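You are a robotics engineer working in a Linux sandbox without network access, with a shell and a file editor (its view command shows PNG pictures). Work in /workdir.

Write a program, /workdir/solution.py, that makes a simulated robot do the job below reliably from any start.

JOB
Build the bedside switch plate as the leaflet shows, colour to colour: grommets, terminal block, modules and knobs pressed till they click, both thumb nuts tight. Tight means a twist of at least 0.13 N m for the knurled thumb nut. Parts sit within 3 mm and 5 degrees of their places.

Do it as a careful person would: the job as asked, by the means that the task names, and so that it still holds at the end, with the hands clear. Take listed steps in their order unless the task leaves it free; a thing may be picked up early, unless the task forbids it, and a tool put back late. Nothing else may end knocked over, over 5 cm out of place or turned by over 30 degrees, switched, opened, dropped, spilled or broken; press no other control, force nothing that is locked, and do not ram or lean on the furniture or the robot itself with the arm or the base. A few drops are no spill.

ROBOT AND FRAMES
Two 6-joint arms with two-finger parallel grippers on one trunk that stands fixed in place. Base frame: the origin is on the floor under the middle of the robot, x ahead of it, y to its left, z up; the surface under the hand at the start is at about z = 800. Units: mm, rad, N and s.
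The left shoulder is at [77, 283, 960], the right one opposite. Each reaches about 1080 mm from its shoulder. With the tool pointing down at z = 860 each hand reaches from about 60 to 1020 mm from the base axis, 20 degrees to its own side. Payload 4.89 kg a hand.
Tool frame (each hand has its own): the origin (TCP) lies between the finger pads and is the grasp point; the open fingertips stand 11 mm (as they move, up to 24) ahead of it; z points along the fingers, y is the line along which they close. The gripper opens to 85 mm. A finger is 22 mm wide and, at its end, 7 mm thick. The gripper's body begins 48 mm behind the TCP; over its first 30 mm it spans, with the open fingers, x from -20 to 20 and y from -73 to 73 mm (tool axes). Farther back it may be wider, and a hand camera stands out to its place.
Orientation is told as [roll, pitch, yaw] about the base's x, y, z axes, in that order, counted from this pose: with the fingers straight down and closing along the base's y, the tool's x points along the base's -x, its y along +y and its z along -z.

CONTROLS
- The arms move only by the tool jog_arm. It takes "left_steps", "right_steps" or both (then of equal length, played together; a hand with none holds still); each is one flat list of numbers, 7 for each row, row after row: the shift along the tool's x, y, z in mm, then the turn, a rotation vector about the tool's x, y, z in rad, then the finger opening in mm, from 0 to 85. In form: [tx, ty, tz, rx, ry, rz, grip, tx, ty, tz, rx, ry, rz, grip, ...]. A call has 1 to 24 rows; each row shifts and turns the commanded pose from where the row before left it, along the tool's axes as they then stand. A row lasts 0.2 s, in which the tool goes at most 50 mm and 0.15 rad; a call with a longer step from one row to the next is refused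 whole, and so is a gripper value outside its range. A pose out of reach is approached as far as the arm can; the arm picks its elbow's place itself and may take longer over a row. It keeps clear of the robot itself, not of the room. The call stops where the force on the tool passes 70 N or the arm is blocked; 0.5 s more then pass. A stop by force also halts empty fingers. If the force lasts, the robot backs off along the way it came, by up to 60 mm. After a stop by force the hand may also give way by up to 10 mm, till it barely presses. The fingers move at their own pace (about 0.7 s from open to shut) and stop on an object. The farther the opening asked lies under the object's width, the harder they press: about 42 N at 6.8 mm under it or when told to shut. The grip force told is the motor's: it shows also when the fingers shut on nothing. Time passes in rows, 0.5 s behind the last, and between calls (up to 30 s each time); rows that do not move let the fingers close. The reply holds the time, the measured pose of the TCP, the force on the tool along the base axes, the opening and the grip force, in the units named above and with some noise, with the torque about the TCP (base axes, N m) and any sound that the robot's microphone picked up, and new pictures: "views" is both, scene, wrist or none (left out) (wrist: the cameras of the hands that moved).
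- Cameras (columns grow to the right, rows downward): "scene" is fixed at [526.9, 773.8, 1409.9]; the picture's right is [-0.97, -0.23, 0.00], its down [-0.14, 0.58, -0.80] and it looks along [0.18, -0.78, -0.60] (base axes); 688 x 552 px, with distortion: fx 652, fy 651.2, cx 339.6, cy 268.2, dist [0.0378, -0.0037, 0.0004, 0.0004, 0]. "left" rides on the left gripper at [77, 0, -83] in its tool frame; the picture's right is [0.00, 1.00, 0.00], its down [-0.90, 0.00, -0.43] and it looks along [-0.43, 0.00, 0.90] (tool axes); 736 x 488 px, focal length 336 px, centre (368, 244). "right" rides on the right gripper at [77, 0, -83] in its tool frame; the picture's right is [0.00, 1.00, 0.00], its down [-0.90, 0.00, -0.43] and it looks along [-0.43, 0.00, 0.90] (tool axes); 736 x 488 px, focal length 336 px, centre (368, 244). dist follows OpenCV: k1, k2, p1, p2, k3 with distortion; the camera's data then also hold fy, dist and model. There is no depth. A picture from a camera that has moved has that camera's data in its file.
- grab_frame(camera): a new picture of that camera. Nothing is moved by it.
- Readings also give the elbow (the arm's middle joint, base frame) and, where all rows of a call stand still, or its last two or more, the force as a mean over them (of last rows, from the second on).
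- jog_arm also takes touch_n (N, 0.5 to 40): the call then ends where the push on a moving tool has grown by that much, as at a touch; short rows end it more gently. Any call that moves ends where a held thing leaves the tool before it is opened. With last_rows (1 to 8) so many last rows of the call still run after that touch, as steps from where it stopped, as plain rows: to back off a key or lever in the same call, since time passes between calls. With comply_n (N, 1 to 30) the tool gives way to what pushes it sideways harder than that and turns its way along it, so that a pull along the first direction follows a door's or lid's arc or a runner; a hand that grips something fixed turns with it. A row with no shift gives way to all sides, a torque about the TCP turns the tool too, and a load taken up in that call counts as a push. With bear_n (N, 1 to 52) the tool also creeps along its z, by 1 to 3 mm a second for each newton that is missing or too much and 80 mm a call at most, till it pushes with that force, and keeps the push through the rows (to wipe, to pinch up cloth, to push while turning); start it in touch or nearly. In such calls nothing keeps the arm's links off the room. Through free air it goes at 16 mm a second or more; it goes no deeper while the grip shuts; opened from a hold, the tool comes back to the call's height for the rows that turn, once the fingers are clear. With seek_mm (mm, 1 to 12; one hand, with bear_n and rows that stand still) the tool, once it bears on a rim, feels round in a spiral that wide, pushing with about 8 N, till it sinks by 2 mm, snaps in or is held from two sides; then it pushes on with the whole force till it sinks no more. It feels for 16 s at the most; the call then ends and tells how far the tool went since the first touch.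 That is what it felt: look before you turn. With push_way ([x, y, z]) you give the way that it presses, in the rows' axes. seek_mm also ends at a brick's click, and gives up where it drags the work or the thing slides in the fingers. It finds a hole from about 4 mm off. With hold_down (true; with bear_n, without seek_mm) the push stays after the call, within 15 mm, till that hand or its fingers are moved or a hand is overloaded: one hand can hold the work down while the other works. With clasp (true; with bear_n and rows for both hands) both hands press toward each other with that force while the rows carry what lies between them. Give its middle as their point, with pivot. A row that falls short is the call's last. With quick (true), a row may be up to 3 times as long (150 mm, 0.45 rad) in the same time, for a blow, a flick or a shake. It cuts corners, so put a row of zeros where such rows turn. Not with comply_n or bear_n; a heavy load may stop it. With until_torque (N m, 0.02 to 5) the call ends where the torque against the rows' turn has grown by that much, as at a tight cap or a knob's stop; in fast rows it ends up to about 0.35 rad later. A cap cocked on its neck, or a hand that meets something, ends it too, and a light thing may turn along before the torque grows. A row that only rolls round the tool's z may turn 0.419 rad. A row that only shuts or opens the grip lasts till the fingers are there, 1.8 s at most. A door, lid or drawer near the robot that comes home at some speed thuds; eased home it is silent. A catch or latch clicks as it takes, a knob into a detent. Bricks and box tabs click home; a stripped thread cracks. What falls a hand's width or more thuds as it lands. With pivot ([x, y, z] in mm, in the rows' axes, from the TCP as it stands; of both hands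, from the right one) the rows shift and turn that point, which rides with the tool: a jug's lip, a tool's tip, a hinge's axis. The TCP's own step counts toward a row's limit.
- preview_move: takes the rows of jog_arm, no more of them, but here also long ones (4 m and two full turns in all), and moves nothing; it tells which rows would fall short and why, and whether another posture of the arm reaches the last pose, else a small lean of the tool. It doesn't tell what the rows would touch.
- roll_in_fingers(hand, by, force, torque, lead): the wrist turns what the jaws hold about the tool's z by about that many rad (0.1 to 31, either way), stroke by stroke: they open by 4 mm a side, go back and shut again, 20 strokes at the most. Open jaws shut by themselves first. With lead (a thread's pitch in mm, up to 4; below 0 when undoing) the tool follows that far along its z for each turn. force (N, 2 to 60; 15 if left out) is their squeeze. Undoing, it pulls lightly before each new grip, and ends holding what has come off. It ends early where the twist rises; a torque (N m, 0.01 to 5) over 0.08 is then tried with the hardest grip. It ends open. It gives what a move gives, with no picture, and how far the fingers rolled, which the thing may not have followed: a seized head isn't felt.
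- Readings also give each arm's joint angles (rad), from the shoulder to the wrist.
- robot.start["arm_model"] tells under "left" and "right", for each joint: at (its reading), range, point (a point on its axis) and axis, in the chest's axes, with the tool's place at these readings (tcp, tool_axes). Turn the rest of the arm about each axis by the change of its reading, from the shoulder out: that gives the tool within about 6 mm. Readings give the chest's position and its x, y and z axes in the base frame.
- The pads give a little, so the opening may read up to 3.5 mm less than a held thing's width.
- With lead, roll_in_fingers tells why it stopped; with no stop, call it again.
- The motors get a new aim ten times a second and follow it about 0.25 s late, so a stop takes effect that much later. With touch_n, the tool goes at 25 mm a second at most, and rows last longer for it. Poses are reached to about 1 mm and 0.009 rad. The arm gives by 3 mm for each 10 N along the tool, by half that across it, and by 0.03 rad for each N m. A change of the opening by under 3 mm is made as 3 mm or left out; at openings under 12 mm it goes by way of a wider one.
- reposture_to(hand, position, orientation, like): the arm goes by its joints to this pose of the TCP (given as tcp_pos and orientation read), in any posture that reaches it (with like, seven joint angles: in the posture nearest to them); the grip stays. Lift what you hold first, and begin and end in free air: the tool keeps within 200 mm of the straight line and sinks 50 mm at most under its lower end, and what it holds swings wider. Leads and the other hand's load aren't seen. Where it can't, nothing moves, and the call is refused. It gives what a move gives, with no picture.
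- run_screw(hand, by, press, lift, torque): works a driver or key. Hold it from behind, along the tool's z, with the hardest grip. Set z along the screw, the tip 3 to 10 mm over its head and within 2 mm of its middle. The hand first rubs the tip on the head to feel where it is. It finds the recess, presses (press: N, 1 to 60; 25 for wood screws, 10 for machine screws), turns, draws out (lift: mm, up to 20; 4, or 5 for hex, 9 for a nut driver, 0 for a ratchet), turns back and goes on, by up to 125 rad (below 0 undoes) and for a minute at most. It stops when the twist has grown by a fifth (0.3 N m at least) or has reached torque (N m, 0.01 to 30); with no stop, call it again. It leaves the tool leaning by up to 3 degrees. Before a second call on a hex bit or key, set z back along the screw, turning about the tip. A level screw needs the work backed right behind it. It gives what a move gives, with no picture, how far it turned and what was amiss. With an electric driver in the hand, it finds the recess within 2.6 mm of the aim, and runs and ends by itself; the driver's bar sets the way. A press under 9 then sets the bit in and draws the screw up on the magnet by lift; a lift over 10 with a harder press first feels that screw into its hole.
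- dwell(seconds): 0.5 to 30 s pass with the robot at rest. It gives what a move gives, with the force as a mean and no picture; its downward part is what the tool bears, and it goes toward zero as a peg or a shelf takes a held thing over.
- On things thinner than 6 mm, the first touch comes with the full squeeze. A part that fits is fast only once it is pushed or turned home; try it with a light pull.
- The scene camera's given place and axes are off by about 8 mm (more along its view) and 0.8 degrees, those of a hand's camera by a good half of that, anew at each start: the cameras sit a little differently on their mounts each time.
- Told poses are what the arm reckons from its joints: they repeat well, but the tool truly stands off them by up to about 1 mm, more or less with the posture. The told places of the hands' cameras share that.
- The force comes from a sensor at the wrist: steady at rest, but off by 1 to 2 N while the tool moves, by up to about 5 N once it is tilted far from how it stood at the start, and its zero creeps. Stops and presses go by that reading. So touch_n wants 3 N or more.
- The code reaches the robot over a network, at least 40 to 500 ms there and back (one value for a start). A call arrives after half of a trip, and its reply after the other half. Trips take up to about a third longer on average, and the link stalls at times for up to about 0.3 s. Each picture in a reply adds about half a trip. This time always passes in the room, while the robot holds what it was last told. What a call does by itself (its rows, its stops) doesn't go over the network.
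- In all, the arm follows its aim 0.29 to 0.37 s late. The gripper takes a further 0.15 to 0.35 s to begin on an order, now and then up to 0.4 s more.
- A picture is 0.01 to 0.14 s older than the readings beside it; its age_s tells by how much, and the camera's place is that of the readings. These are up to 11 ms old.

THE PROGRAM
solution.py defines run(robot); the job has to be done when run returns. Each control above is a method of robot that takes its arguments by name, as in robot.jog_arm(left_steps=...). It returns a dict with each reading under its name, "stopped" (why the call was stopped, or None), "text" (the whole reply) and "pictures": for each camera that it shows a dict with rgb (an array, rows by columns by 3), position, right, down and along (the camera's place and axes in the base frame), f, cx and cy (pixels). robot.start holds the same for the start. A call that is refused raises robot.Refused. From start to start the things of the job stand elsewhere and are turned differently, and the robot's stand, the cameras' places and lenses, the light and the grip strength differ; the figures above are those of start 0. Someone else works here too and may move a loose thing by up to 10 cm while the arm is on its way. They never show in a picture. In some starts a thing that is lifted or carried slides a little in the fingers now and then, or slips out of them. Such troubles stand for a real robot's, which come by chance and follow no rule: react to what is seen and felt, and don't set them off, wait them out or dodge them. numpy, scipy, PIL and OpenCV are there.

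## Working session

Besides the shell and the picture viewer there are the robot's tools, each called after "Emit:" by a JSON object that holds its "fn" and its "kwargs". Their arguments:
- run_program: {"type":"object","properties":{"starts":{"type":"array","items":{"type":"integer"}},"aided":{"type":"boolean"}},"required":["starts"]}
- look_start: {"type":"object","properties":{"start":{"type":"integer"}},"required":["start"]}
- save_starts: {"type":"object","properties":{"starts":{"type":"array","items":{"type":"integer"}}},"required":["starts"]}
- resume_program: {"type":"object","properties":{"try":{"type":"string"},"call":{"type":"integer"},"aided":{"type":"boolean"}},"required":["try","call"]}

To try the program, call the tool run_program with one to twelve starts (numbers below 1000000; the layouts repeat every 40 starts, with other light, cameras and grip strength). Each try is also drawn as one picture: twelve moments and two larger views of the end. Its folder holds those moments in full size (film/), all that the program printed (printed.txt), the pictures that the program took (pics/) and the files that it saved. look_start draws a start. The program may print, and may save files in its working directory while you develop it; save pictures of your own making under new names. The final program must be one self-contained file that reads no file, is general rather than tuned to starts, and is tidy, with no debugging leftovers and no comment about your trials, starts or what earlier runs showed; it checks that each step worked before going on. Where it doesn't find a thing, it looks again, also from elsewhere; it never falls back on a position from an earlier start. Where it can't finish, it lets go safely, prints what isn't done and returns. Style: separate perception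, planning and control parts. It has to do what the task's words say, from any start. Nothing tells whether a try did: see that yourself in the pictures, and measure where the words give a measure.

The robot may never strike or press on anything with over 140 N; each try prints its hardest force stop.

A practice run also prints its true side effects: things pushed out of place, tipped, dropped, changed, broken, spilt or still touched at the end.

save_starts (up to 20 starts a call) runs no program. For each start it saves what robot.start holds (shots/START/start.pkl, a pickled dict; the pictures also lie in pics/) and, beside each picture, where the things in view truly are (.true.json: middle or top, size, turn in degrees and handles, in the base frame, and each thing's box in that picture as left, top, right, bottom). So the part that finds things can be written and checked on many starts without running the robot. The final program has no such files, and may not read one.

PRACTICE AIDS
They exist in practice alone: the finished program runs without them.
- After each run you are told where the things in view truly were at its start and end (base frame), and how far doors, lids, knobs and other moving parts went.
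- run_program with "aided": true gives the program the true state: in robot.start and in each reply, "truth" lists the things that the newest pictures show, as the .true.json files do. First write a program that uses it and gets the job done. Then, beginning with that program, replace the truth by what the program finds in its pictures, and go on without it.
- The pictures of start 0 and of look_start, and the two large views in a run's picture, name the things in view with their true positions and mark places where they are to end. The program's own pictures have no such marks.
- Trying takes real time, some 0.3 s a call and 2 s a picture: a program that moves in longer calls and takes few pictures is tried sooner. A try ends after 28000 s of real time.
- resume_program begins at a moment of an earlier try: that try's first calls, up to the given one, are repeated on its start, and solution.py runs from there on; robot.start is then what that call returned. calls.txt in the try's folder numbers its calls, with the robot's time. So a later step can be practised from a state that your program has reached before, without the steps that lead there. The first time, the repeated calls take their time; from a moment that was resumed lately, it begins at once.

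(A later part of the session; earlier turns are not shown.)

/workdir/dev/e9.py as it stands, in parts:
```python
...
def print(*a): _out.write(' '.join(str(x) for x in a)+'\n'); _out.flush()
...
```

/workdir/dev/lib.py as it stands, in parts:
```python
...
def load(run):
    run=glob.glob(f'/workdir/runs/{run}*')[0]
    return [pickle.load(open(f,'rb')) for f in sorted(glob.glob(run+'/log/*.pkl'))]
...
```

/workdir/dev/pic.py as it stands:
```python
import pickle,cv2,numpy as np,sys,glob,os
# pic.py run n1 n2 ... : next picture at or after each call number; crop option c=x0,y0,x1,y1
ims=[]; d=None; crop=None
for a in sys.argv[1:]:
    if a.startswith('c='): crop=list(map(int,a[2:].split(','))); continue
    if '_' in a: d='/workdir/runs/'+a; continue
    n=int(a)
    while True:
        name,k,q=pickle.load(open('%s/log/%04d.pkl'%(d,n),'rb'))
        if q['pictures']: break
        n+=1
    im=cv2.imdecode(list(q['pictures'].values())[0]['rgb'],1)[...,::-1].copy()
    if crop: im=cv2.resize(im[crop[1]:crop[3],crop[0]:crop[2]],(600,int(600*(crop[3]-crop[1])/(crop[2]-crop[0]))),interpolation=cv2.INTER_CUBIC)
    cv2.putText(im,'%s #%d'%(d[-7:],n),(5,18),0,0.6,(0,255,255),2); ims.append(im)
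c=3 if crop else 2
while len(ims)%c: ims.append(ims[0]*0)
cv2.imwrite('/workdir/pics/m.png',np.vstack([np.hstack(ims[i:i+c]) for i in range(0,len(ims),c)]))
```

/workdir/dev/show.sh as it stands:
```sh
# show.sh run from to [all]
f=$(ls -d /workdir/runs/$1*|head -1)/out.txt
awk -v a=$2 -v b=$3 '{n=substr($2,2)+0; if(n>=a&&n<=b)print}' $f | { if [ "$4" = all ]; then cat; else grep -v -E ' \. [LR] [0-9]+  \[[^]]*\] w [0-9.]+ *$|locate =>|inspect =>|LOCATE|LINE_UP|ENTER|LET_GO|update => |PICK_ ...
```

```bash
cd /workdir; grep -n -E 'INJECTED|STEP' runs/024_start45/out.txt | cut -c1-100
```

```text
113: 189.4 #84  STEP grommet True
160: 227.6 #108 STEP grommet True
184: 254.9 #122     INJECTED DROP
324: 407.0 #209 STEP terminal block True
349: 436.5 #224     INJECTED DROP
537: 718.3 #388 STEP grid frame True
626: 824.6 #445     INJECTED DROP
652: 849.0 #460 STEP rocker switch True
730: 930.8 #506 STEP red dimmer True
817:1027.4 #561     INJECTED DROP
847:1057.3 #579 STEP blue dimmer True
949:1166.9 #640 STEP charger True
975:1203.4 #656     INJECTED DROP
1203:1562.3 #884 STEP faceplate False
```

```bash
cd /workdir; bash dev/show.sh 024_start45 535 582 all; python3 dev/pic.py 024_start45 561 566 570 600 640 660
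```

```text
 980.5 #535 . R 1 {'touch_n': 6} [715.5, -189.1, 838.6] w 50.4 
 982.7 #536 . R 1 [715.6, -189.1, 838.6] w 33.9 
 983.9 #537 . R 2 {'touch_n': 12} [714.9, -188.9, 846.3] w 33.9 
 983.9 #537 PUT_DOWN Carry(right blue dimmer lean 45 w 34/50 -> [ 706. -190. 812.] lean 45 grip [ 0. 14.4 30.5])
 985.2 #538 . R 2 [714.9, -189.0, 889.7] w 33.9 
 989.0 #539 . R 15 [691.4, -189.3, 894.9] w 33.9 F [ 2.2 0.6 -1.5] 
 990.0 #540 . R 1 [691.6, -189.5, 887.5] w 33.9 
 992.5 #541 . R 8 {'touch_n': 4.5} [691.7, -189.6, 850.9] w 33.9 
 994.6 #542 . R 9 {'touch_n': 4} [691.6, -190.1, 843.2] w 33.9 | stopped in row 8 (right hand): TOUCH; the commanded pose now lies on the row's line, as far along as t
 994.6 #542 LET_GO 50.00
 996.1 #543 . R 1 [691.5, -190.2, 843.2] w 50.1 
 997.3 #544 . R 2 [691.5, -190.3, 877.7] w 50.1 
 997.3 #544 LOCATE blue dimmer [ 0. -14. 18.]
 997.3 #544 plan => Carry(right blue dimmer lean 0 w 34/50 -> [751. -25. 851.] lean 0 final grip [ 0. 0. 40.8]) (0.1s)
 997.3 #544 INSPECT blue dimmer [ 705. -191. 833.] sc 1.00 e 1.00 f 1.00 tilt 0 ( 90) d [-1.5 -0.9 9.2] BAD
 999.2 #545 . R 1 [691.3, -190.3, 892.8] w 84.9 
1001.7 #546 . R 8 [711.5, -190.6, 914.5] w 84.9 
1005.9 #548 . R 15 [706.1, -184.3, 914.2] w 84.9 
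1005.9 #549 update => None (0.8s)
1005.9 #549 blue dimmer [ 706. -191. 833.] sc 1.18 e 0.65 f 0.88 tilt 0 ( 0) d [-0.3 0.2 -0.6] 
1005.9 #549 inspect => blue dimmer [ 706. -191. 833.] sc 1.18 e 0.65 f 0.88 tilt 0 ( 0) d [-0.3 0.2 -0.6] 
1005.9 #549 locate => blue dimmer [ 706. -191. 833.] sc 1.18 e 0.65 f 0.88 tilt 0 ( 0) d [-0.3 0.2 -0.6] 
1005.9 #549 plan => Carry(right blue dimmer lean 0 w 34/50 -> [751. -25. 851.] lean 0 final grip [ 0. 0.1 40.8]) (0.1s)
1005.9 #549 PICK_UP Carry(right blue dimmer lean 0 w 34/50 -> [751. -25. 851.] lean 0 final grip [ 0. 0.1 40.8])
1010.9 #550 . R 15 [706.4, -190.3, 888.6] w 50.1 
1010.9 #551 track => (P[ 706.1 -190.7 811.9] r[ 0.5 -0.3 -89.4], 0.63) (0.0s)
1013.6 #552 . R 7 {'touch_n': 6} [706.1, -189.7, 854.6] w 50.1 
1014.7 #553 . R 1 {'touch_n': 6} [705.9, -189.9, 852.7] w 50.1 
1017.0 #554 . R 1 [705.9, -190.0, 853.0] w 33.9 
1018.2 #555 . R 2 {'touch_n': 12} [706.1, -190.2, 861.0] w 33.9 
1018.2 #555 INSERT Carry(right blue dimmer lean 0 w 34/50 -> [751. -25. 851.] lean 0 final grip [ 0. -0.4 41.1])
1019.5 #556 . R 2 [706.3, -190.3, 905.8] w 33.9 
1022.9 #557 . R 13 [751.2, -24.3, 945.4] w 33.9 
1022.9 #557 LINE_UP Carry(right blue dimmer lean 0 w 34/50 -> [751. -25. 851.] lean 0 final grip [ 0. -0.4 41.1]) P[ 0. -14. 18.] r[-0. 0.1 -0. ]
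1022.9 #558 track => (P[751.3 -25.6 904.6] r[ 0.2 -0.2 0.3], 0.51) (0.0s)
1022.9 #558 track => (P[750.3 -10.5 833.3] r[0. 0.1 0.2], 0.76) (0.1s)
1024.3 #559 . R 1 {'touch_n': 6} [751.8, -22.2, 945.4] w 33.9 
1024.3 #559 line_up => P[751.1 -23.6 851.5] r[-0. 0.2 0.3] 
1024.3 #559 grip P[-0. -0.2 41.2] r[-126.9 127. -0.5] box P[750.3 -10.5 832.9] r[ 0. -0.1 0.2] [([751.0, -10.0, 851.0], 0)]
1026.4 #560 . R 6 [751.7, -22.7, 917.4] w 42.0 
1027.4 #561 . R 1 [751.7, -22.6, 917.6] w 42.0 
1027.4 #561 INJECTED DROP
1027.4 #561 TROUBLE in insert : injected
1027.4 #561 RECOVER
1027.4 #561 LET_GO 38.00
1029.1 #562 . R 1 [751.7, -22.6, 917.5] w 38.1 
1030.2 #563 . R 1 [751.4, -22.6, 924.4] w 38.1 
1031.2 #564 . R 1 [751.6, -22.7, 942.0] w 38.1 
1031.2 #564 SECURE blue dimmer [ 0. -14. 18.]
1031.2 #564 SEE_SEATED blue dimmer [ 0. -14. 18.]
1033.2 #565 . R 2 [751.1, -15.8, 962.8] w 85.2 
1037.3 #567 . R 15 [758.7, -23.5, 962.8] w 85.2 
1037.3 #568 track => (P[750.2 -10.2 833.4] r[0.1 0.1 0.2], 0.67) (0.2s)
1037.3 #568 see_seated => in box P[ -0.2 -13.7 20. ] r[ 0.2 -2.1 0.1] e 0.36 f 0.54 
1037.3 #568 PRESS_FROM_ABOVE blue dimmer P[ -0.2 -13.7 20. ] r[ 0.2 -2.1 0.1] [ 0. -14. 18.]
1041.8 #569 . R 15 [748.5, -23.1, 935.0] w 0.0 
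1044.7 #570 . R 10 {'touch_n': 4.5} [748.3, -23.0, 917.5] w 0.0 F [1.6 0.5 2.2] | stopped in row 10 (right hand): TOUCH; the commanded pose now lies on the row's line, as far along as 
1046.9 #571 . R 7 {'bear_n': 45} [749.3, -22.8, 916.6] w 0.0 F [-7.1 -3.8 44.1] 
1048.1 #572 . R 2 [749.4, -22.8, 917.2] w 0.0 F [1. 0.6 4.8] 
1048.1 #572 LET_GO 0
1049.2 #573 . R 1 [749.4, -22.8, 917.2] w 0.0 F [1.1 0.7 4.7] 
1050.2 #574 . R 1 [749.3, -23.4, 922.2] w 0.0 
1051.2 #575 . R 1 [748.8, -23.8, 939.3] w 0.0 
1051.2 #575 press_from_above => (False, True) 
1051.2 #575 SEE_SEATED blue dimmer [ 0. -14. 18.]
1053.2 #576 . R 2 [751.1, -15.5, 962.3] w 85.2 
1057.3 #578 . R 15 [758.8, -23.3, 961.8] w 85.2 
1057.3 #579 track => (P[750.5 -10.1 833.2] r[0.2 0.1 0.3], 0.69) (0.2s)
1057.3 #579 see_seated => in box P[ 0.5 -13.4 18.8] r[ 0.5 -2.5 0.1] e 0.35 f 0.54 
1057.3 #579 secure => True 
1057.3 #579 fit_part => True 
1057.3 #579 STEP blue dimmer True
1057.3 #579 FIT_PART charger [ 0. -42. 18.]
1057.3 #579 LOCATE charger [ 0. -42. 18.]
1057.3 #579 plan => Carry(right charger lean 0 w 34/50 -> [ 690. -190. 823.] lean 0 grip [ 0. 13.3 21.1]) (0.7s)
1057.3 #579 INSPECT charger [871. -72. 824.] sc 0.92 e 0.55 f 0.91 tilt 90 ( 90) d [-0.3 -0.9 0.1] 
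1060.5 #580 . R 5 [876.5, -71.4, 903.9] w 85.2 
1064.6 #582 . R 15 [871.2, -65.0, 903.9] w 85.2 
```

View /workdir/pics/m.png

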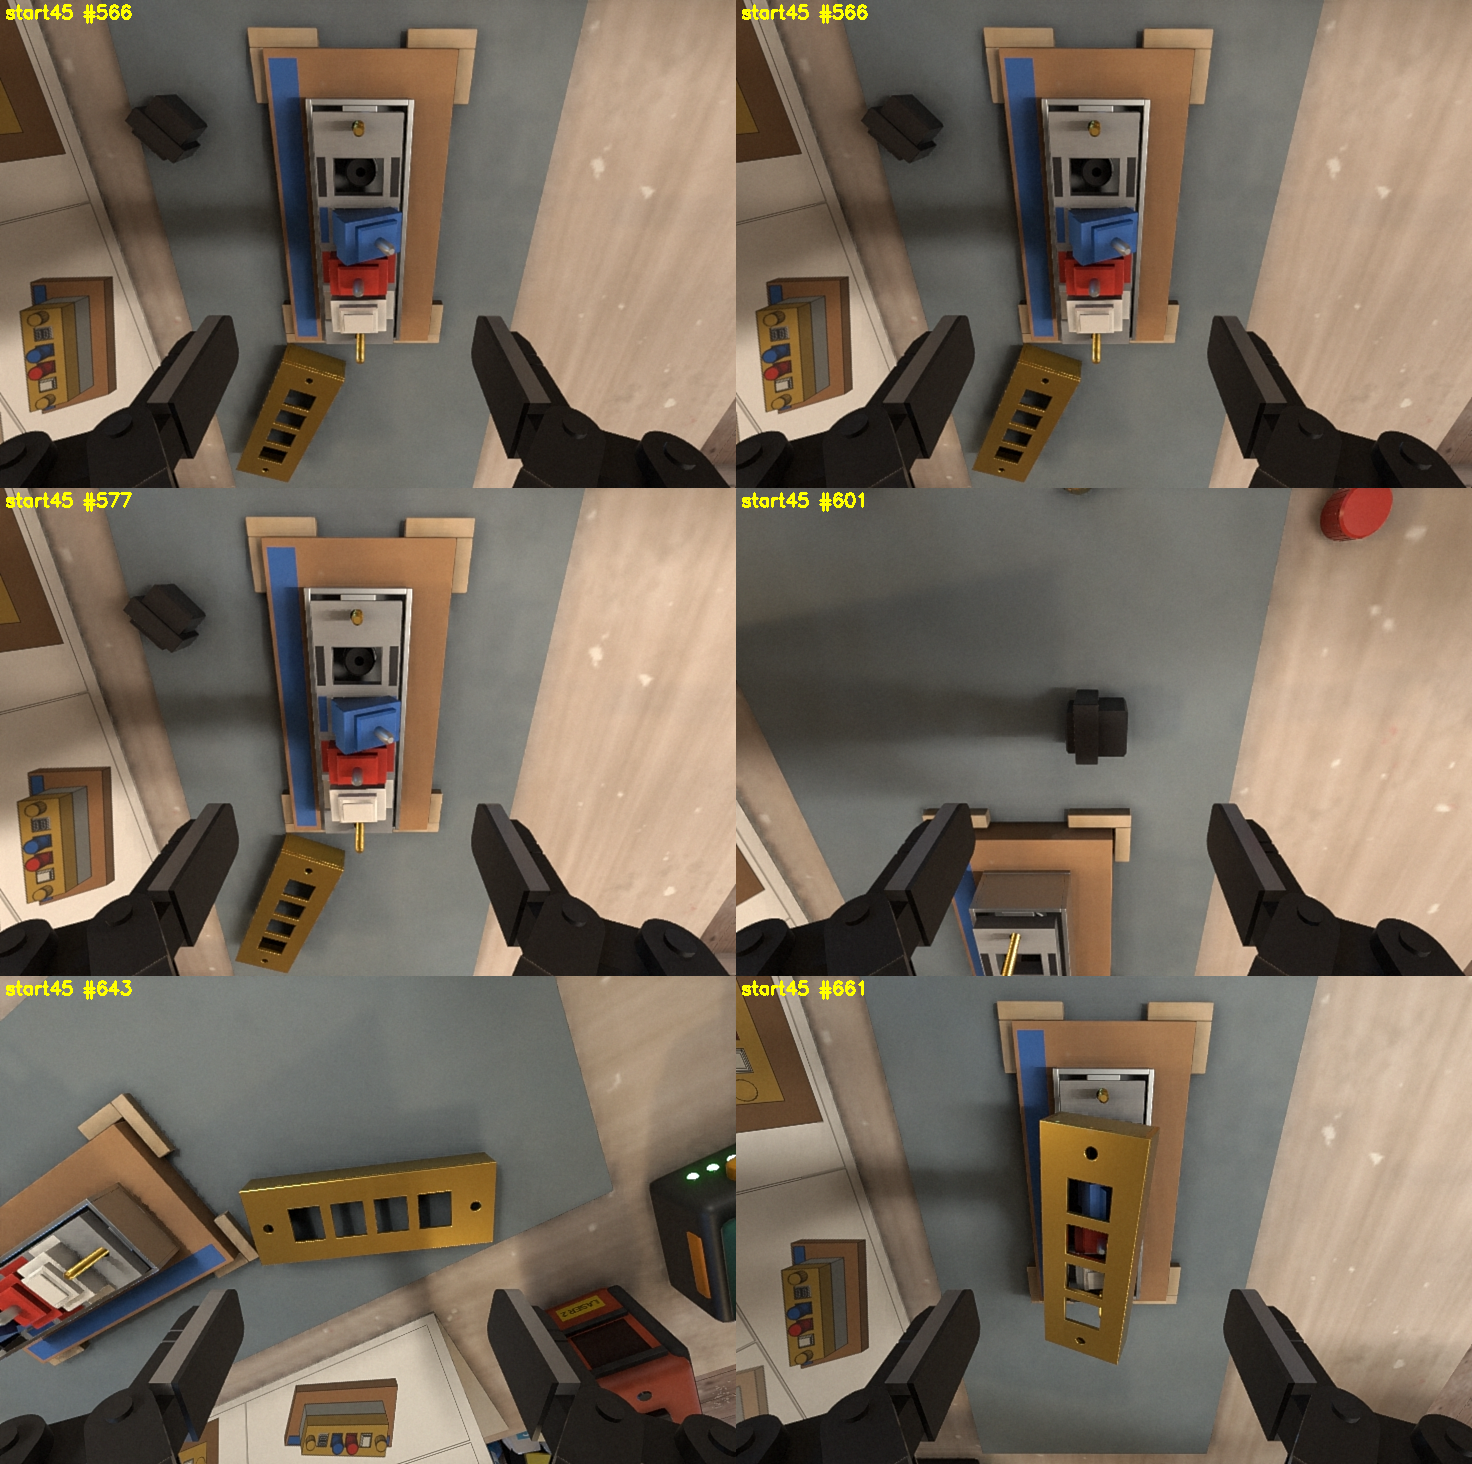

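```bash
cd /workdir; grep -H -E 'slipped|twisted' runs/0{19,20,21,22,23,24}_*/out.txt | sed -E 's/  +/ /g' | cut -c1-150; grep -c 'press_from_above => (False, True)' runs/02[23]_*/out.txt
```

```text
runs/020_start8/out.txt: 223.0 #102 TROUBLE in insert : the part slipped from the fingers
runs/023_start62/out.txt: 332.2 #152 TROUBLE in insert : the part slipped from the fingers
runs/023_start62/out.txt:1111.0 #508 TROUBLE in enter : the part slipped from the fingers
runs/024_start42/out.txt: 349.3 #147 TROUBLE in insert : the part slipped from the fingers
runs/024_start42/out.txt: 396.9 #167 TROUBLE in insert : the part slipped from the fingers
runs/024_start42/out.txt: 448.3 #188 TROUBLE in insert : the part slipped from the fingers
runs/024_start52/out.txt: 537.7 #268 TROUBLE in insert : the part slipped from the fingers
runs/022_start0/out.txt:0
runs/022_start15/out.txt:0
runs/022_start21/out.txt:0
runs/022_start24/out.txt:0
runs/022_start29/out.txt:0
runs/022_start31/out.txt:0
runs/022_start36/out.txt:0
runs/022_start4/out.txt:0
runs/023_start40/out.txt:0
runs/023_start51/out.txt:0
runs/023_start57/out.txt:0
runs/023_start61/out.txt:0
runs/023_start62/out.txt:0
runs/023_start64/out.txt:0
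runs/023_start69/out.txt:0
runs/023_start71/out.txt:0
runs/023_start76/out.txt:0
runs/023_start77/out.txt:0grep: runs/021_*/out.txt: No such file or directory
```

```bash
cd /workdir; bash dev/show.sh 024_start42 138 192 all | grep -v -E 'update|locate|inspect|LOCATE|track' ; echo; bash dev/show.sh 023_start62 144 154 all;  bash dev/show.sh 024_start52 260 270 all; bash dev/show.sh 020_start8 94 103 all
```

```text
 326.4 #138 grid frame [680. 265. 816.] sc 1.31 e 0.77 f 0.80 tilt 0 ( 0) d [ 0.3 -0.3 0.5] 
 326.4 #138 plan => Carry(left grid frame lean 0 w 46/62 -> [701. 38. 859.] lean 0 final grip [ 0. 0. 23.2]) (0.1s)
 326.4 #138 PICK_UP Carry(left grid frame lean 0 w 46/62 -> [701. 38. 859.] lean 0 final grip [ 0. 0. 23.2])
 334.7 #139 . L 24 [683.4, 260.9, 902.6] w 61.9 
 337.8 #140 . L 10 [680.5, 264.2, 883.7] w 61.9 
 339.0 #141 . L 1 [680.4, 264.7, 872.1] w 61.9 
 342.4 #143 . L 7 {'touch_n': 6} [679.9, 264.6, 837.8] w 61.9 
 343.7 #144 . L 1 {'touch_n': 6} [679.9, 264.7, 835.6] w 61.9 
 346.2 #145 . L 1 [679.9, 264.7, 835.6] w 45.9 
 347.7 #146 . L 2 {'touch_n': 12} [679.8, 264.8, 843.3] w 45.9 
 347.7 #146 INSERT Carry(left grid frame lean 0 w 46/62 -> [701. 38. 859.] lean 0 final grip [ 0. -0.2 23.4])
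 349.3 #147 . L 2 [679.6, 264.7, 888.5] w 35.7 | stopped in row 2 (left hand): the held thing left the tool; the commanded pose is now the measured one
 349.3 #147 TROUBLE in insert : the part slipped from the fingers
 349.3 #147 RECOVER
 349.3 #147 LET_GO 50.00
 350.6 #148 . L 1 [679.7, 264.8, 888.3] w 50.3 
 352.1 #149 . L 2 [679.4, 264.5, 912.8] w 50.3 
 354.2 #150 . L 2 [679.1, 278.0, 948.2] w 85.3 
 360.1 #152 . L 20 [668.1, 257.3, 948.2] w 85.3 
 366.0 #154 . L 20 [691.2, 258.2, 948.6] w 85.3 
 366.0 #155 plan => Carry(left grid frame lean 0 w 46/62 -> [701. 38. 859.] lean 0 final grip [ 0. -0. 23.7]) (0.1s)
 366.0 #155 INSPECT grid frame [682. 265. 816.] sc 1.29 e 0.75 f 0.81 tilt 0 ( 0) d [-0.2 -0.1 0.4] 
 372.3 #156 . L 2 [697.5, 255.5, 946.5] w 85.3 
 377.2 #158 . L 15 [672.8, 249.5, 946.6] w 85.3 
 377.2 #159 grid frame [682. 265. 816.] sc 1.34 e 0.80 f 0.81 tilt 0 ( 0) d [-0.1 -0.1 0.1] 
 377.2 #159 plan => Carry(left grid frame lean 0 w 46/62 -> [701. 38. 859.] lean 0 final grip [ 0. -0. 23.7]) (0.1s)
 377.2 #159 PICK_UP Carry(left grid frame lean 0 w 46/62 -> [701. 38. 859.] lean 0 final grip [ 0. -0. 23.7])
 385.4 #160 . L 24 [682.4, 265.3, 882.0] w 62.6 
 386.6 #161 . L 1 [682.5, 265.2, 870.9] w 62.6 
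 390.0 #163 . L 7 {'touch_n': 6} [681.4, 264.8, 836.7] w 62.6 
 391.4 #164 . L 1 {'touch_n': 6} [681.5, 264.6, 835.7] w 62.6 
 393.7 #165 . L 1 [681.5, 264.6, 835.8] w 45.9 F [0.1 0.2 3.8] 
 395.2 #166 . L 2 {'touch_n': 12} [681.9, 265.1, 843.2] w 45.9 
 395.2 #166 INSERT Carry(left grid frame lean 0 w 46/62 -> [701. 38. 859.] lean 0 final grip [ 0. -0.2 23.8])
 396.9 #167 . L 2 [681.0, 264.7, 887.9] w 35.7 | stopped in row 2 (left hand): the held thing left the tool; the commanded pose is now the measured one
 396.9 #167 TROUBLE in insert : the part slipped from the fingers
 396.9 #167 RECOVER
 396.9 #167 LET_GO 50.00
 398.6 #168 . L 1 [681.1, 264.7, 887.8] w 49.6 
 400.1 #169 . L 2 [679.6, 264.2, 912.8] w 49.6 
 402.2 #170 . L 2 [680.5, 277.9, 948.2] w 85.3 
 408.1 #172 . L 20 [668.8, 257.8, 948.2] w 85.3 
 414.1 #174 . L 20 [692.7, 258.3, 948.5] w 85.3 
 414.1 #175 plan => Carry(left grid frame lean 0 w 46/62 -> [701. 38. 859.] lean 0 final grip [ 0. 0. 23.2]) (0.1s)
 414.1 #175 INSPECT grid frame [682. 265. 816.] sc 1.29 e 0.75 f 0.81 tilt 0 ( 0) d [-0. 0.1 0.4] 
 420.3 #176 . L 2 [697.2, 256.4, 946.4] w 85.3 
 425.1 #178 . L 15 [673.5, 249.4, 946.2] w 85.3 
 425.1 #179 grid frame [682. 265. 817.] sc 1.30 e 0.76 f 0.80 tilt 0 ( 0) d [ 0.1 -0.1 0.7] 
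 425.1 #179 plan => Carry(left grid frame lean 0 w 46/62 -> [701. 38. 859.] lean 0 final grip [ 0. -0. 23.2]) (0.1s)
 425.1 #179 PICK_UP Carry(left grid frame lean 0 w 46/62 -> [701. 38. 859.] lean 0 final grip [ 0. -0. 23.2])
 433.3 #180 . L 24 [681.7, 265.2, 881.5] w 62.6 
 434.6 #181 . L 1 [682.3, 265.0, 870.6] w 62.6 
 437.9 #183 . L 7 {'touch_n': 6} [681.9, 264.6, 836.8] w 62.6 
 439.1 #184 . L 1 {'touch_n': 6} [682.2, 264.9, 835.8] w 62.6 
 441.5 #185 . L 1 [682.2, 264.9, 835.7] w 45.9 
 443.0 #186 . L 2 {'touch_n': 12} [681.7, 265.0, 843.5] w 45.9 
 443.0 #186 INSERT Carry(left grid frame lean 0 w 46/62 -> [701. 38. 859.] lean 0 final grip [ 0. -0.1 23.4])
 444.6 #187 . L 2 [681.6, 265.0, 887.6] w 45.9 
 448.3 #188 . L 12 [700.6, 37.8, 927.9] w 35.7 | stopped in row 12 (left hand): the held thing left the tool; the commanded pose is now the measured one
 448.3 #188 TROUBLE in insert : the part slipped from the fingers
 448.3 #188 RECOVER
 448.3 #188 LET_GO 50.00
 449.8 #189 . L 1 [700.5, 37.9, 927.8] w 50.3 
 451.1 #190 . L 1 [700.3, 37.9, 934.7] w 50.3 
 452.4 #191 . L 1 [700.4, 38.0, 952.7] w 50.3 
 452.4 #191 SECURE grid frame [ 0. 0. 25.]
 452.4 #191 SEE_SEATED grid frame [ 0. 0. 25.]
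 454.5 #192 . L 2 [700.8, 47.1, 965.8] w 85.3 

 318.2 #144 . L 10 [829.9, 264.9, 884.2] w 62.4 
 319.4 #145 . L 1 [829.9, 264.9, 872.7] w 62.4 
 319.4 #146 track => (P[830.5 265.4 812.6] r[-0.1 0. 0.4], 0.81) (0.0s)
 322.5 #147 . L 7 {'touch_n': 6} [829.5, 265.4, 839.0] w 62.4 
 323.7 #148 . L 1 {'touch_n': 6} [829.4, 265.5, 837.2] w 62.4 
 326.0 #149 . L 1 [829.4, 265.5, 837.3] w 46.1 
 327.6 #150 . L 3 {'touch_n': 12} [829.5, 265.4, 845.2] w 46.1 
 327.6 #150 INSERT Carry(left grid frame lean 0 w 46/62 -> [850. 39. 859.] lean 0 final grip [ 0. 0.3 23.2])
 329.1 #151 . L 2 [829.7, 265.5, 889.8] w 46.1 
 332.2 #152 . L 12 [847.0, 65.7, 930.4] w 35.6 | stopped in row 11 (left hand): the held thing left the tool; the commanded pose is now the measured one
 332.2 #152 TROUBLE in insert : the part slipped from the fingers
 332.2 #152 RECOVER
 332.2 #152 LET_GO 38.00
 333.4 #153 . L 1 [847.0, 65.8, 930.5] w 38.4 
 334.6 #154 . L 1 [847.0, 65.8, 937.0] w 38.4 
 521.9 #260 update => None (1.2s)
 521.9 #260 rocker switch [ 755. -208. 828.] sc 1.02 e 0.68 f 0.63 tilt 0 ( 0) d [-0.4 0.4 0.5] 
 521.9 #260 inspect => rocker switch [ 755. -208. 828.] sc 1.02 e 0.68 f 0.63 tilt 0 ( 0) d [-0.4 0.4 0.5] 
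 521.9 #260 locate => rocker switch [ 755. -208. 828.] sc 1.02 e 0.68 f 0.63 tilt 0 ( 0) d [-0.4 0.4 0.5] 
 521.9 #260 plan => Carry(left rocker switch lean 8 w 34/50 -> [800. 133. 851.] lean 7 final grip [ 0. -3.2 41.6]) (0.1s)
 521.9 #260 PICK_UP Carry(left rocker switch lean 8 w 34/50 -> [800. 133. 851.] lean 7 final grip [ 0. -3.2 41.6])
 528.2 #261 . L 19 [753.0, -204.7, 889.0] w 50.0 
 528.2 #262 track => (P[ 754.6 -207.6 812.8] r[ -0.1 -0.4 -135.2], 0.74) (0.0s)
 530.6 #263 . L 7 {'touch_n': 6} [753.0, -205.5, 854.8] w 50.0 
 531.5 #264 . L 1 {'touch_n': 6} [753.1, -205.4, 853.1] w 50.0 
 533.5 #265 . L 1 [753.1, -205.4, 853.1] w 34.0 
 534.9 #266 . L 3 {'touch_n': 12} [752.7, -205.1, 861.2] w 34.0 
 534.9 #266 INSERT Carry(left rocker switch lean 8 w 34/50 -> [800. 133. 851.] lean 7 final grip [ 0. -3. 41.1])
 536.0 #267 . L 2 [753.1, -204.7, 904.1] w 34.0 
 537.7 #268 . L 17 [767.4, -102.8, 926.6] w 25.9 | stopped in row 6 (left hand): the held thing left the tool; the commanded pose is now the measured one
 537.7 #268 TROUBLE in insert : the part slipped from the fingers
 537.7 #268 RECOVER
 537.7 #268 LET_GO 38.00
 538.9 #269 . L 1 [767.3, -102.9, 926.8] w 38.0 
 540.0 #270 . L 2 [766.9, -102.8, 951.7] w 38.0 
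 540.0 #270 LOCATE rocker switch [ 0. 42. 18.]
 211.1 #94 . R 7 {'touch_n': 6} [600.6, -23.4, 846.5] w 35.7 
 212.2 #95 . R 1 {'touch_n': 6} [600.6, -23.4, 845.0] w 35.7 
 213.7 #96 . R 1 [600.5, -23.5, 845.1] w 18.9 
 215.2 #97 . R 3 {'touch_n': 12} [600.4, -23.6, 856.9] w 18.9 
 215.2 #97 INSERT Carry(right grommet lean 0 w 19/35 -> [701. 1. 833.] lean 0 final grip [-0.1 -0. 31.6])
 216.5 #98 . R 2 [600.0, -24.0, 895.9] w 18.9 
 219.5 #99 . R 10 [700.8, 0.2, 937.5] w 18.9 
 219.5 #99 LINE_UP Carry(right grommet lean 0 w 19/35 -> [701. 1. 833.] lean 0 final grip [-0.1 -0. 31.6]) P[ 0. -40. -0.] r[ 0.2 -0. 67.5]
 219.5 #100 track => (P[700.4 1.6 906.1] r[-0. -0.3 68.5], 0.47) (0.0s)
 219.5 #100 track => (P[698.6 40.9 837.4] r[1.9 0.2 1. ], 0.73) (0.1s)
 221.2 #101 . R 1 {'touch_n': 6} [699.5, -1.5, 937.6] w 18.9 
 221.2 #101 line_up => P[699.3 1. 836.1] r[ 2. -0.9 68.5] 
 221.2 #101 grip P[-0.5 -0.4 31.7] r[ 35.1 -176.4 -0. ] box P[698.6 40.9 833.4] r[-0.1 -0.1 1. ] [([700.0, 40.0, 855.0], 2)]
 223.0 #102 . R 12 {'touch_n': 6} [699.5, -1.3, 916.2] w 10.5 | stopped in row 5 (right hand): the held thing left the tool; the commanded pose is now the measured one
 223.0 #102 TROUBLE in insert : the part slipped from the fingers
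 223.0 #102 RECOVER
 223.0 #102 LET_GO 11.00
 224.1 #103 . R 1 [699.4, -1.3, 916.3] w 10.5 
```

```bash
cd /workdir; python3 dev/pic.py c=168,20,568,420 024_start43 180 186 023_start62 156 024_start47 572 578 024_start52 604 610 024_start50 106 024_start60 185; cat dev/lib.py; cat dev/seated.py; cat dev/ed.py
```

```text
import glob,pickle,json,time,sys,os
for _f in sorted(glob.glob('/workdir/src/*.py')): exec(compile(open(_f).read(),_f,'exec'))
np.set_printoptions(suppress=True,linewidth=200,precision=2)
cv2.setNumThreads(1)
def load(run):
    run=glob.glob(f'/workdir/runs/{run}*')[0]
    return [pickle.load(open(f,'rb')) for f in sorted(glob.glob(run+'/log/*.pkl'))]
def decoded(p): return p if p['rgb'].ndim==3 else {**p,'rgb':cv2.imdecode(p['rgb'],1)}
def tool_of(r,h): return Pose(Rotation.from_euler('xyz',r[h+'_orientation']).as_matrix()@TOOL_DOWN,r[h+'_tcp_pos'])
def views_of(L,h,mount):
    out=[];last=None
    for i,(n,k,r) in enumerate(L):
        if h+'_tcp_pos' in r: last=r
        p=(r.get('pictures') or {}).get(h)
        if p is not None:
            v=View(decoded(p),mount,last[h+'_gripper_width']); v.i=i; v.truth=r.get('truth'); out.append(v)
    return out
def overlay(view,items,others=None,sc=3,pad=15,crop=True):
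    pts=[]
    for shape,pose in items:
        t=Trace(view,shape,pose,others or Solids())
        if len(t.points): pts.append((t.pixels,t.support()))
    if not pts: return np.zeros((10,10,3),np.uint8)
    P=np.vstack([p for p,_ in pts]); S=np.hstack([s for _,s in pts])
    a=np.maximum(P.min(0)-pad,0).astype(int); b=np.minimum(P.max(0)+pad,view.size).astype(int)
    if not crop: a=np.array([0,0]); b=view.size.astype(int)
    if sc>20: sc=sc/max(b-a)
    im=cv2.resize(view.rgb[a[1]:b[1],a[0]:b[0],::-1].copy(),None,fx=sc,fy=sc,interpolation=cv2.INTER_CUBIC)
    for p,s in zip(P,S): cv2.circle(im,tuple(np.round(((p-a)*sc-0.5)*16).astype(int)),14,(0,255,0) if s>.5 else (255,0,255),-1,cv2.LINE_AA,4)
    return im
def sheet(ims,cols,out='/workdir/pics/m.png',labels=None):
    h=max(i.shape[0] for i in ims); w=max(i.shape[1] for i in ims)
    ims=[np.pad(i,((0,h-i.shape[0]),(0,w-i.shape[1]),(0,0))) for i in ims]
    for i,l in zip(ims,labels or []): cv2.putText(i,l,(2,11),0,0.4,(0,255,255),1)
    while len(ims)%cols: ims.append(np.zeros_like(ims[0]))
    cv2.imwrite(out,np.vstack([np.hstack(ims[i:i+cols]) for i in range(0,len(ims),cols)]))
def truths(L):
    T={}
    for n,k,r in L:
        for t in r.get('truth') or []: T[(t['name'],tuple(np.round(np.array(t.get('centre',[0,0,0]))/8)))]=t
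    return list(T.values())
def calib(V,m,g):
    res=[]
    for dz in (-9,0,9):
        p=g; m.error=Pose(None,(0,0,dz))
        for se in (22,6): p=fit(BACK_BOX,g,belief((10,10,1),(.003,.003,.02)),V,Solids(),reaches=(4,4,3,2),search=se,mount=m,start=p)
        res.append((support(BACK_BOX,p,V,Solids()),p,m.error))
    sc,p,m.error=max(res,key=lambda r:r[0])
    P=p.place([(x,y,BOARD) for x in range(-115,135,8) for y in range(-345,345,8)]); m.cast=np.zeros(2)
    m.cast=np.median(np.vstack([v.read(v.shades(),v.project(P[v.shows(P,BACK_BOX.solids.grown(12).at(p))])[None])[0] for v in V]),0)[1:]
    return p
def cmap(v):
    C={'red':(0,0,255),'blue':(255,0,0),'green':(0,255,0),'brass':(0,200,255),'black':(255,0,255),'white':(255,255,255)}
    return np.clip(v.rgb[...,::-1]*.25+sum(v.colours[k][...,None]/255.*np.array(c) for k,c in C.items()),0,255).astype(np.uint8)
NAMES={'grommet':'grommet','terminal block':'terminal','grid frame':'grid frame','faceplate':'faceplate','thumb nut':'thumb nut','rocker switch':'rocker','red dimmer':'red dimmer module','blue dimmer':'blue dimmer module','charger':'charger','red knob':'red dimmer knob','blue knob':'blue dimmer knob'}
def versus(si,T):
    l=[t for t in T if NAMES[si.kind.name] in t['name']]
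    tilt=math.degrees(angle_between(si.pose.z,UP))
    s='%-14s sc %.2f e %.2f f %.2f tilt %3.0f'%(si.kind.name,si.score,si.edges,si.fill,tilt)
    if not l: return s+' no truth'
    t=min(l,key=lambda t:norm(vec(*t['centre'])-si.middle)); d=si.middle-t['centre']
    bad=norm(d)>3.5 or abs(tilt-t['tilt'])>8
    return s+' (%3.0f) d %s %s'%(t['tilt'],d.round(1),'BAD' if bad else '')
KINDS=[k for k,_ in LEAFLET]
def scene_of(st):
    sc=Scene(Pose(*st['box'])); sc.board=Pose(*st['board']); sc.fitted=LEAFLET[:st['fitted']]
    sc.loose=[Sighting(KINDS[i],Pose(R,p),1,1,1) for i,R,p in st['loose']]
    M={}
    for h,(R,p,cast,*_) in st['mounts'].items(): M[h]=Mount(); M[h].error=Pose(R,p); M[h].cast=cast
    return sc,M
def case(f):
    c=pickle.load(open(f,'rb')); sc,M=scene_of(c['state']); kind=[k for k in KINDS if k.name==c['kind']][0]
    V=[View(decoded(p),M[h],w) for h,p,w in c['pics']]; t=c['truth']
    s=sc.nearest(kind,vec(*t['centre']))
    if s and norm(s.middle-t['centre'])<25: sc.loose.remove(s)
    return sc,kind,V,t
def crop(v,p,half=22,size=150,gamma=1.0):
    c=v.project(vec(*p)); r=half*v.focal/norm(vec(*p)-v.camera.p); k=size/(2*r)
    im=cv2.warpAffine(v.rgb[...,::-1].copy(),np.array([[k,0,size/2-k*(c[0]-.5)-.5],[0,k,size/2-k*(c[1]-.5)-.5]]),(size,size),flags=cv2.INTER_CUBIC)
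    return (255*(im/255.)**gamma).astype(np.uint8)
def run_views(run,a,b):
    d=glob.glob(f'/workdir/runs/{run}*')[0]
    st=[f for f in sorted(glob.glob(d+'/log/state*.pk')) if int(f[-7:-3])<=b][-1]
    sc,M=scene_of(pickle.load(open(st,'rb'))); V=[]; w={}
    for i in range(max(a-6,0),b+1):
        name,k,r=pickle.load(open(d+'/log/%04d.pkl'%i,'rb'))
        for h in ('left','right'):
            if h+'_gripper_width' in r: w[h]=r[h+'_gripper_width']
        if i>=a and name=='grab_frame':
            h=k['camera']; v=View(decoded(r['pictures'][h]),M[h],w[h]); v.i=i; v.truth=r.get('truth'); V.append(v)
    return sc,V
exec(open('/workdir/dev/lib.py').read())
run,a,b,idx=sys.argv[1],int(sys.argv[2]),int(sys.argv[3]),int(sys.argv[4])
sc,V=run_views(run,a,b)
kind,seat=LEAFLET[idx]
print([v.i for v in V], sc.box.p, len(sc.fitted))
t0=time.time(); s=sc.seated(kind,seat,V); print(time.time()-t0, sc.box.p, None if s is None else (s.pose.p,s.edges,s.fill))
print([(t['name'],t['centre']) for t in V[-1].truth if 'back box' in t['name'] or NAMES[kind.name] in t['name']])
def sub(f,*pairs):
    f=[x for x in __import__('glob').glob('/workdir/src/'+f+'*')][0]; s=open(f).read()
    for a,b in zip(pairs[::2],pairs[1::2]):
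        assert s.count(a)==1,(f,a,s.count(a))
        s=s.replace(a,b)
    open(f,'w').write(s)
def between(f,a,b,new):
    f=[x for x in __import__('glob').glob('/workdir/src/'+f+'*')][0]
    s=open(f).read(); i=s.index(a); j=s.index(b,i) if b else len(s); open(f,'w').write(s[:i]+new+s[j:])
```

View /workdir/pics/m.png

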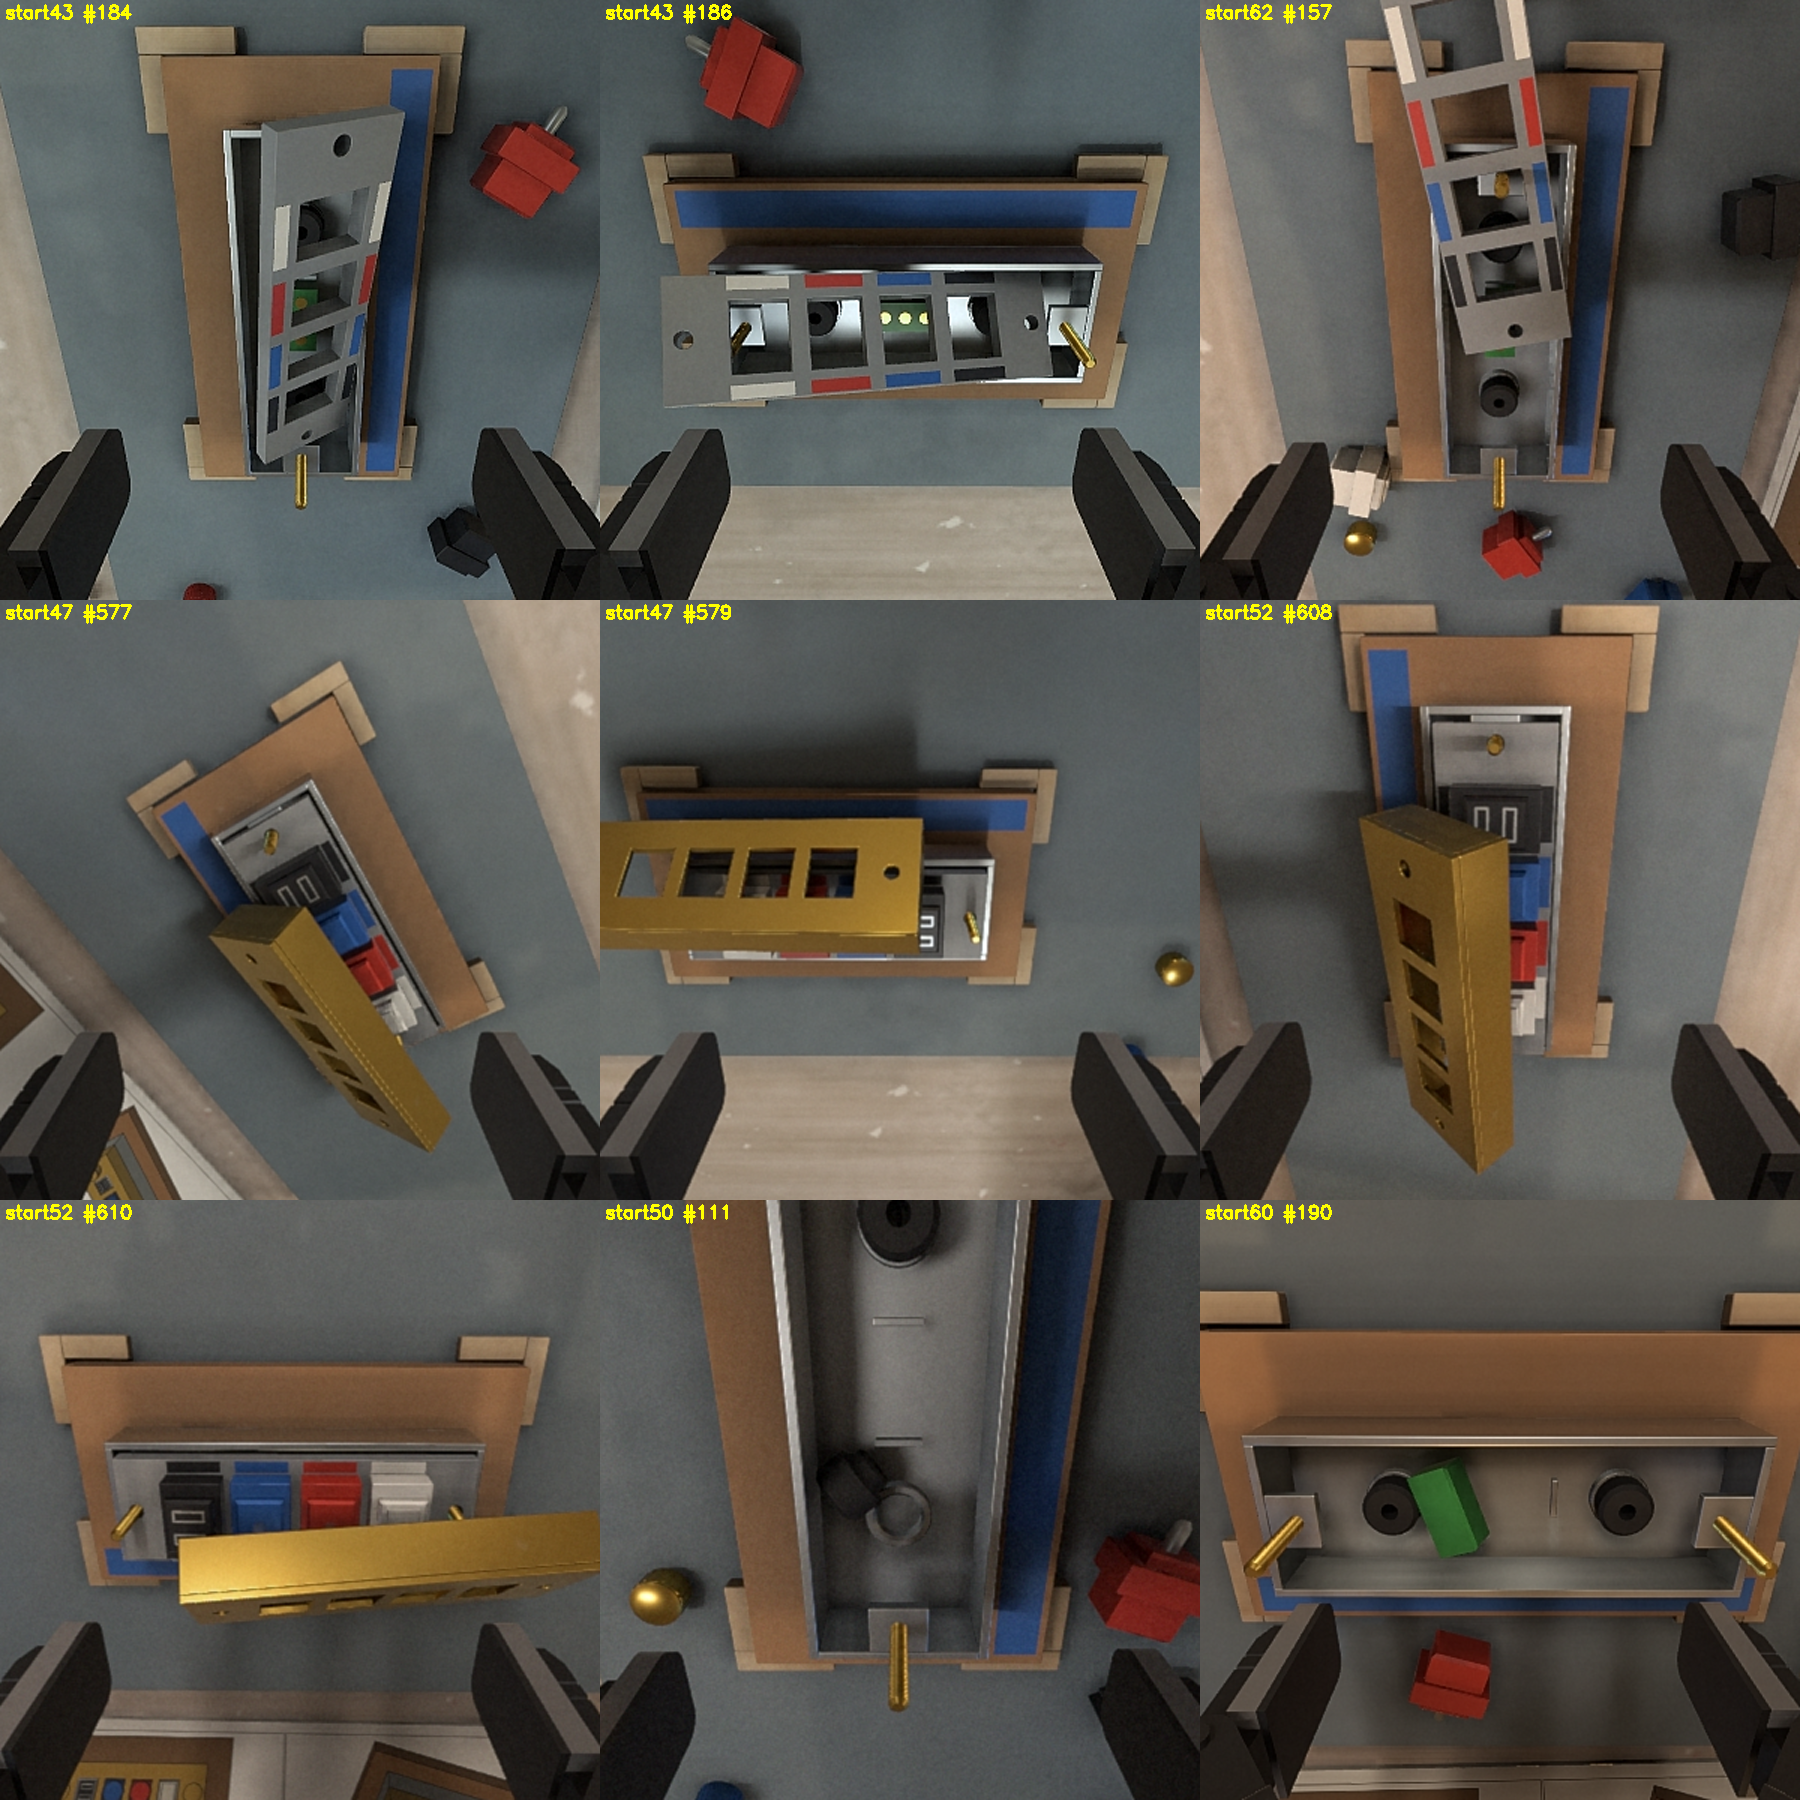

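```bash
cd /workdir; for a in "024_start43 179 330" "023_start62 152 200" "024_start47 571 700" "024_start52 603 740" "024_start45 656 790"; do set -- $a; echo "== $1"; python3 - <<EOF
import pickle
o=[]
for i in range($2,$3):
    n,k,r=pickle.load(open('runs/$1/log/%04d.pkl'%i,'rb'))
    if n=='grab_frame': o.append('%d%s'%(i,k['camera'][0]))
print(' '.join(o))
EOF
grep -E 'update =>|see_seated' runs/$1/out.txt | awk -v a=$2 -v b=$3 '{n=substr($2,2)+0; if(n>=a&&n<=b)printf "%s ",$2}'; echo; done
```

```text
== 024_start43
184l 186l 188l 190l 192l 194l 196l 198l 200l 202l 204l 206l 208l 210l 214r 216r 218r 220r 222r 224r 226r 228r 230r 232r 234r 236r 238r 240r 242r 244r 248l 250l 252l 254l 256l 258l 260l 263l 265l 269l 271l 273l 275l 277l 279l 281l 283l 285l 287l 290r 292r 294r 296r 298r 300r 302r 304r 306r 309l 311l 314l 316l 318l 320l 322l 324l 327l 329l
#192 #198 #210 #224 #244 #258 #287 #306 #307 #327 
== 023_start62
157l 159l 162r 165r 170r 186l 188l 191l 198l
#159 #165 #188 
== 024_start47
577r 579r 582r 584r 586r 588r 590r 592r 594r 596r 598r 600r 603l 605l 607l 609l 611l 613l 615l 617l 619l 621l 623l 625l 628r 630r 632r 634r 636r 638r 640r 642r 644r 646r 648r 650r 652r 654r 656r 660l 662l 664l 666l 668l 670l 672l 674l 676l 678l 680l 683r 685r 688r 690r 692r 694r 696r 698r
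#582 #588 #600 #613 #625 #638 #656 #676 #688 #694 
== 024_start52
608l 610l 612l 614l 617l 619l 621l 623l 625l 627l 629l 631l 633l 635l 638r 640r 642r 644r 646r 648r 650r 652r 654r 656r 658r 660r 664l 666l 668l 670l 672l 674l 676l 678l 680l 682l 684l 686l 688l 690l 692l 696r 698r 700r 702r 704r 706r 708r 710r 712r 715l 717l 719l 721l 723l 725l 727l 729l 731l 733l 735l 737l 739l
#617 #623 #635 #648 #660 #674 #692 #712 #713 #723 #729 
== 024_start45
661l 663l 665l 667l 670l 672l 674l 676l 678l 680l 682l 684l 686l 688l 690l 692l 694l 696l 698l 700l 702l 704l 708r 710r 712r 714r 716r 718r 720r 722r 724r 726r 728r 730r 733l 735l 737l 739l 741l 743l 745l 747l 749l 751l 753l 755l 757l 759l 761l 764r 766r 768r 770r 772r 774r 776r 778r 780r 782r 784r 786r 788r
#670 #674 #678 #682 #686 #692 #704 #718 #730 #743 #761 #780 
```

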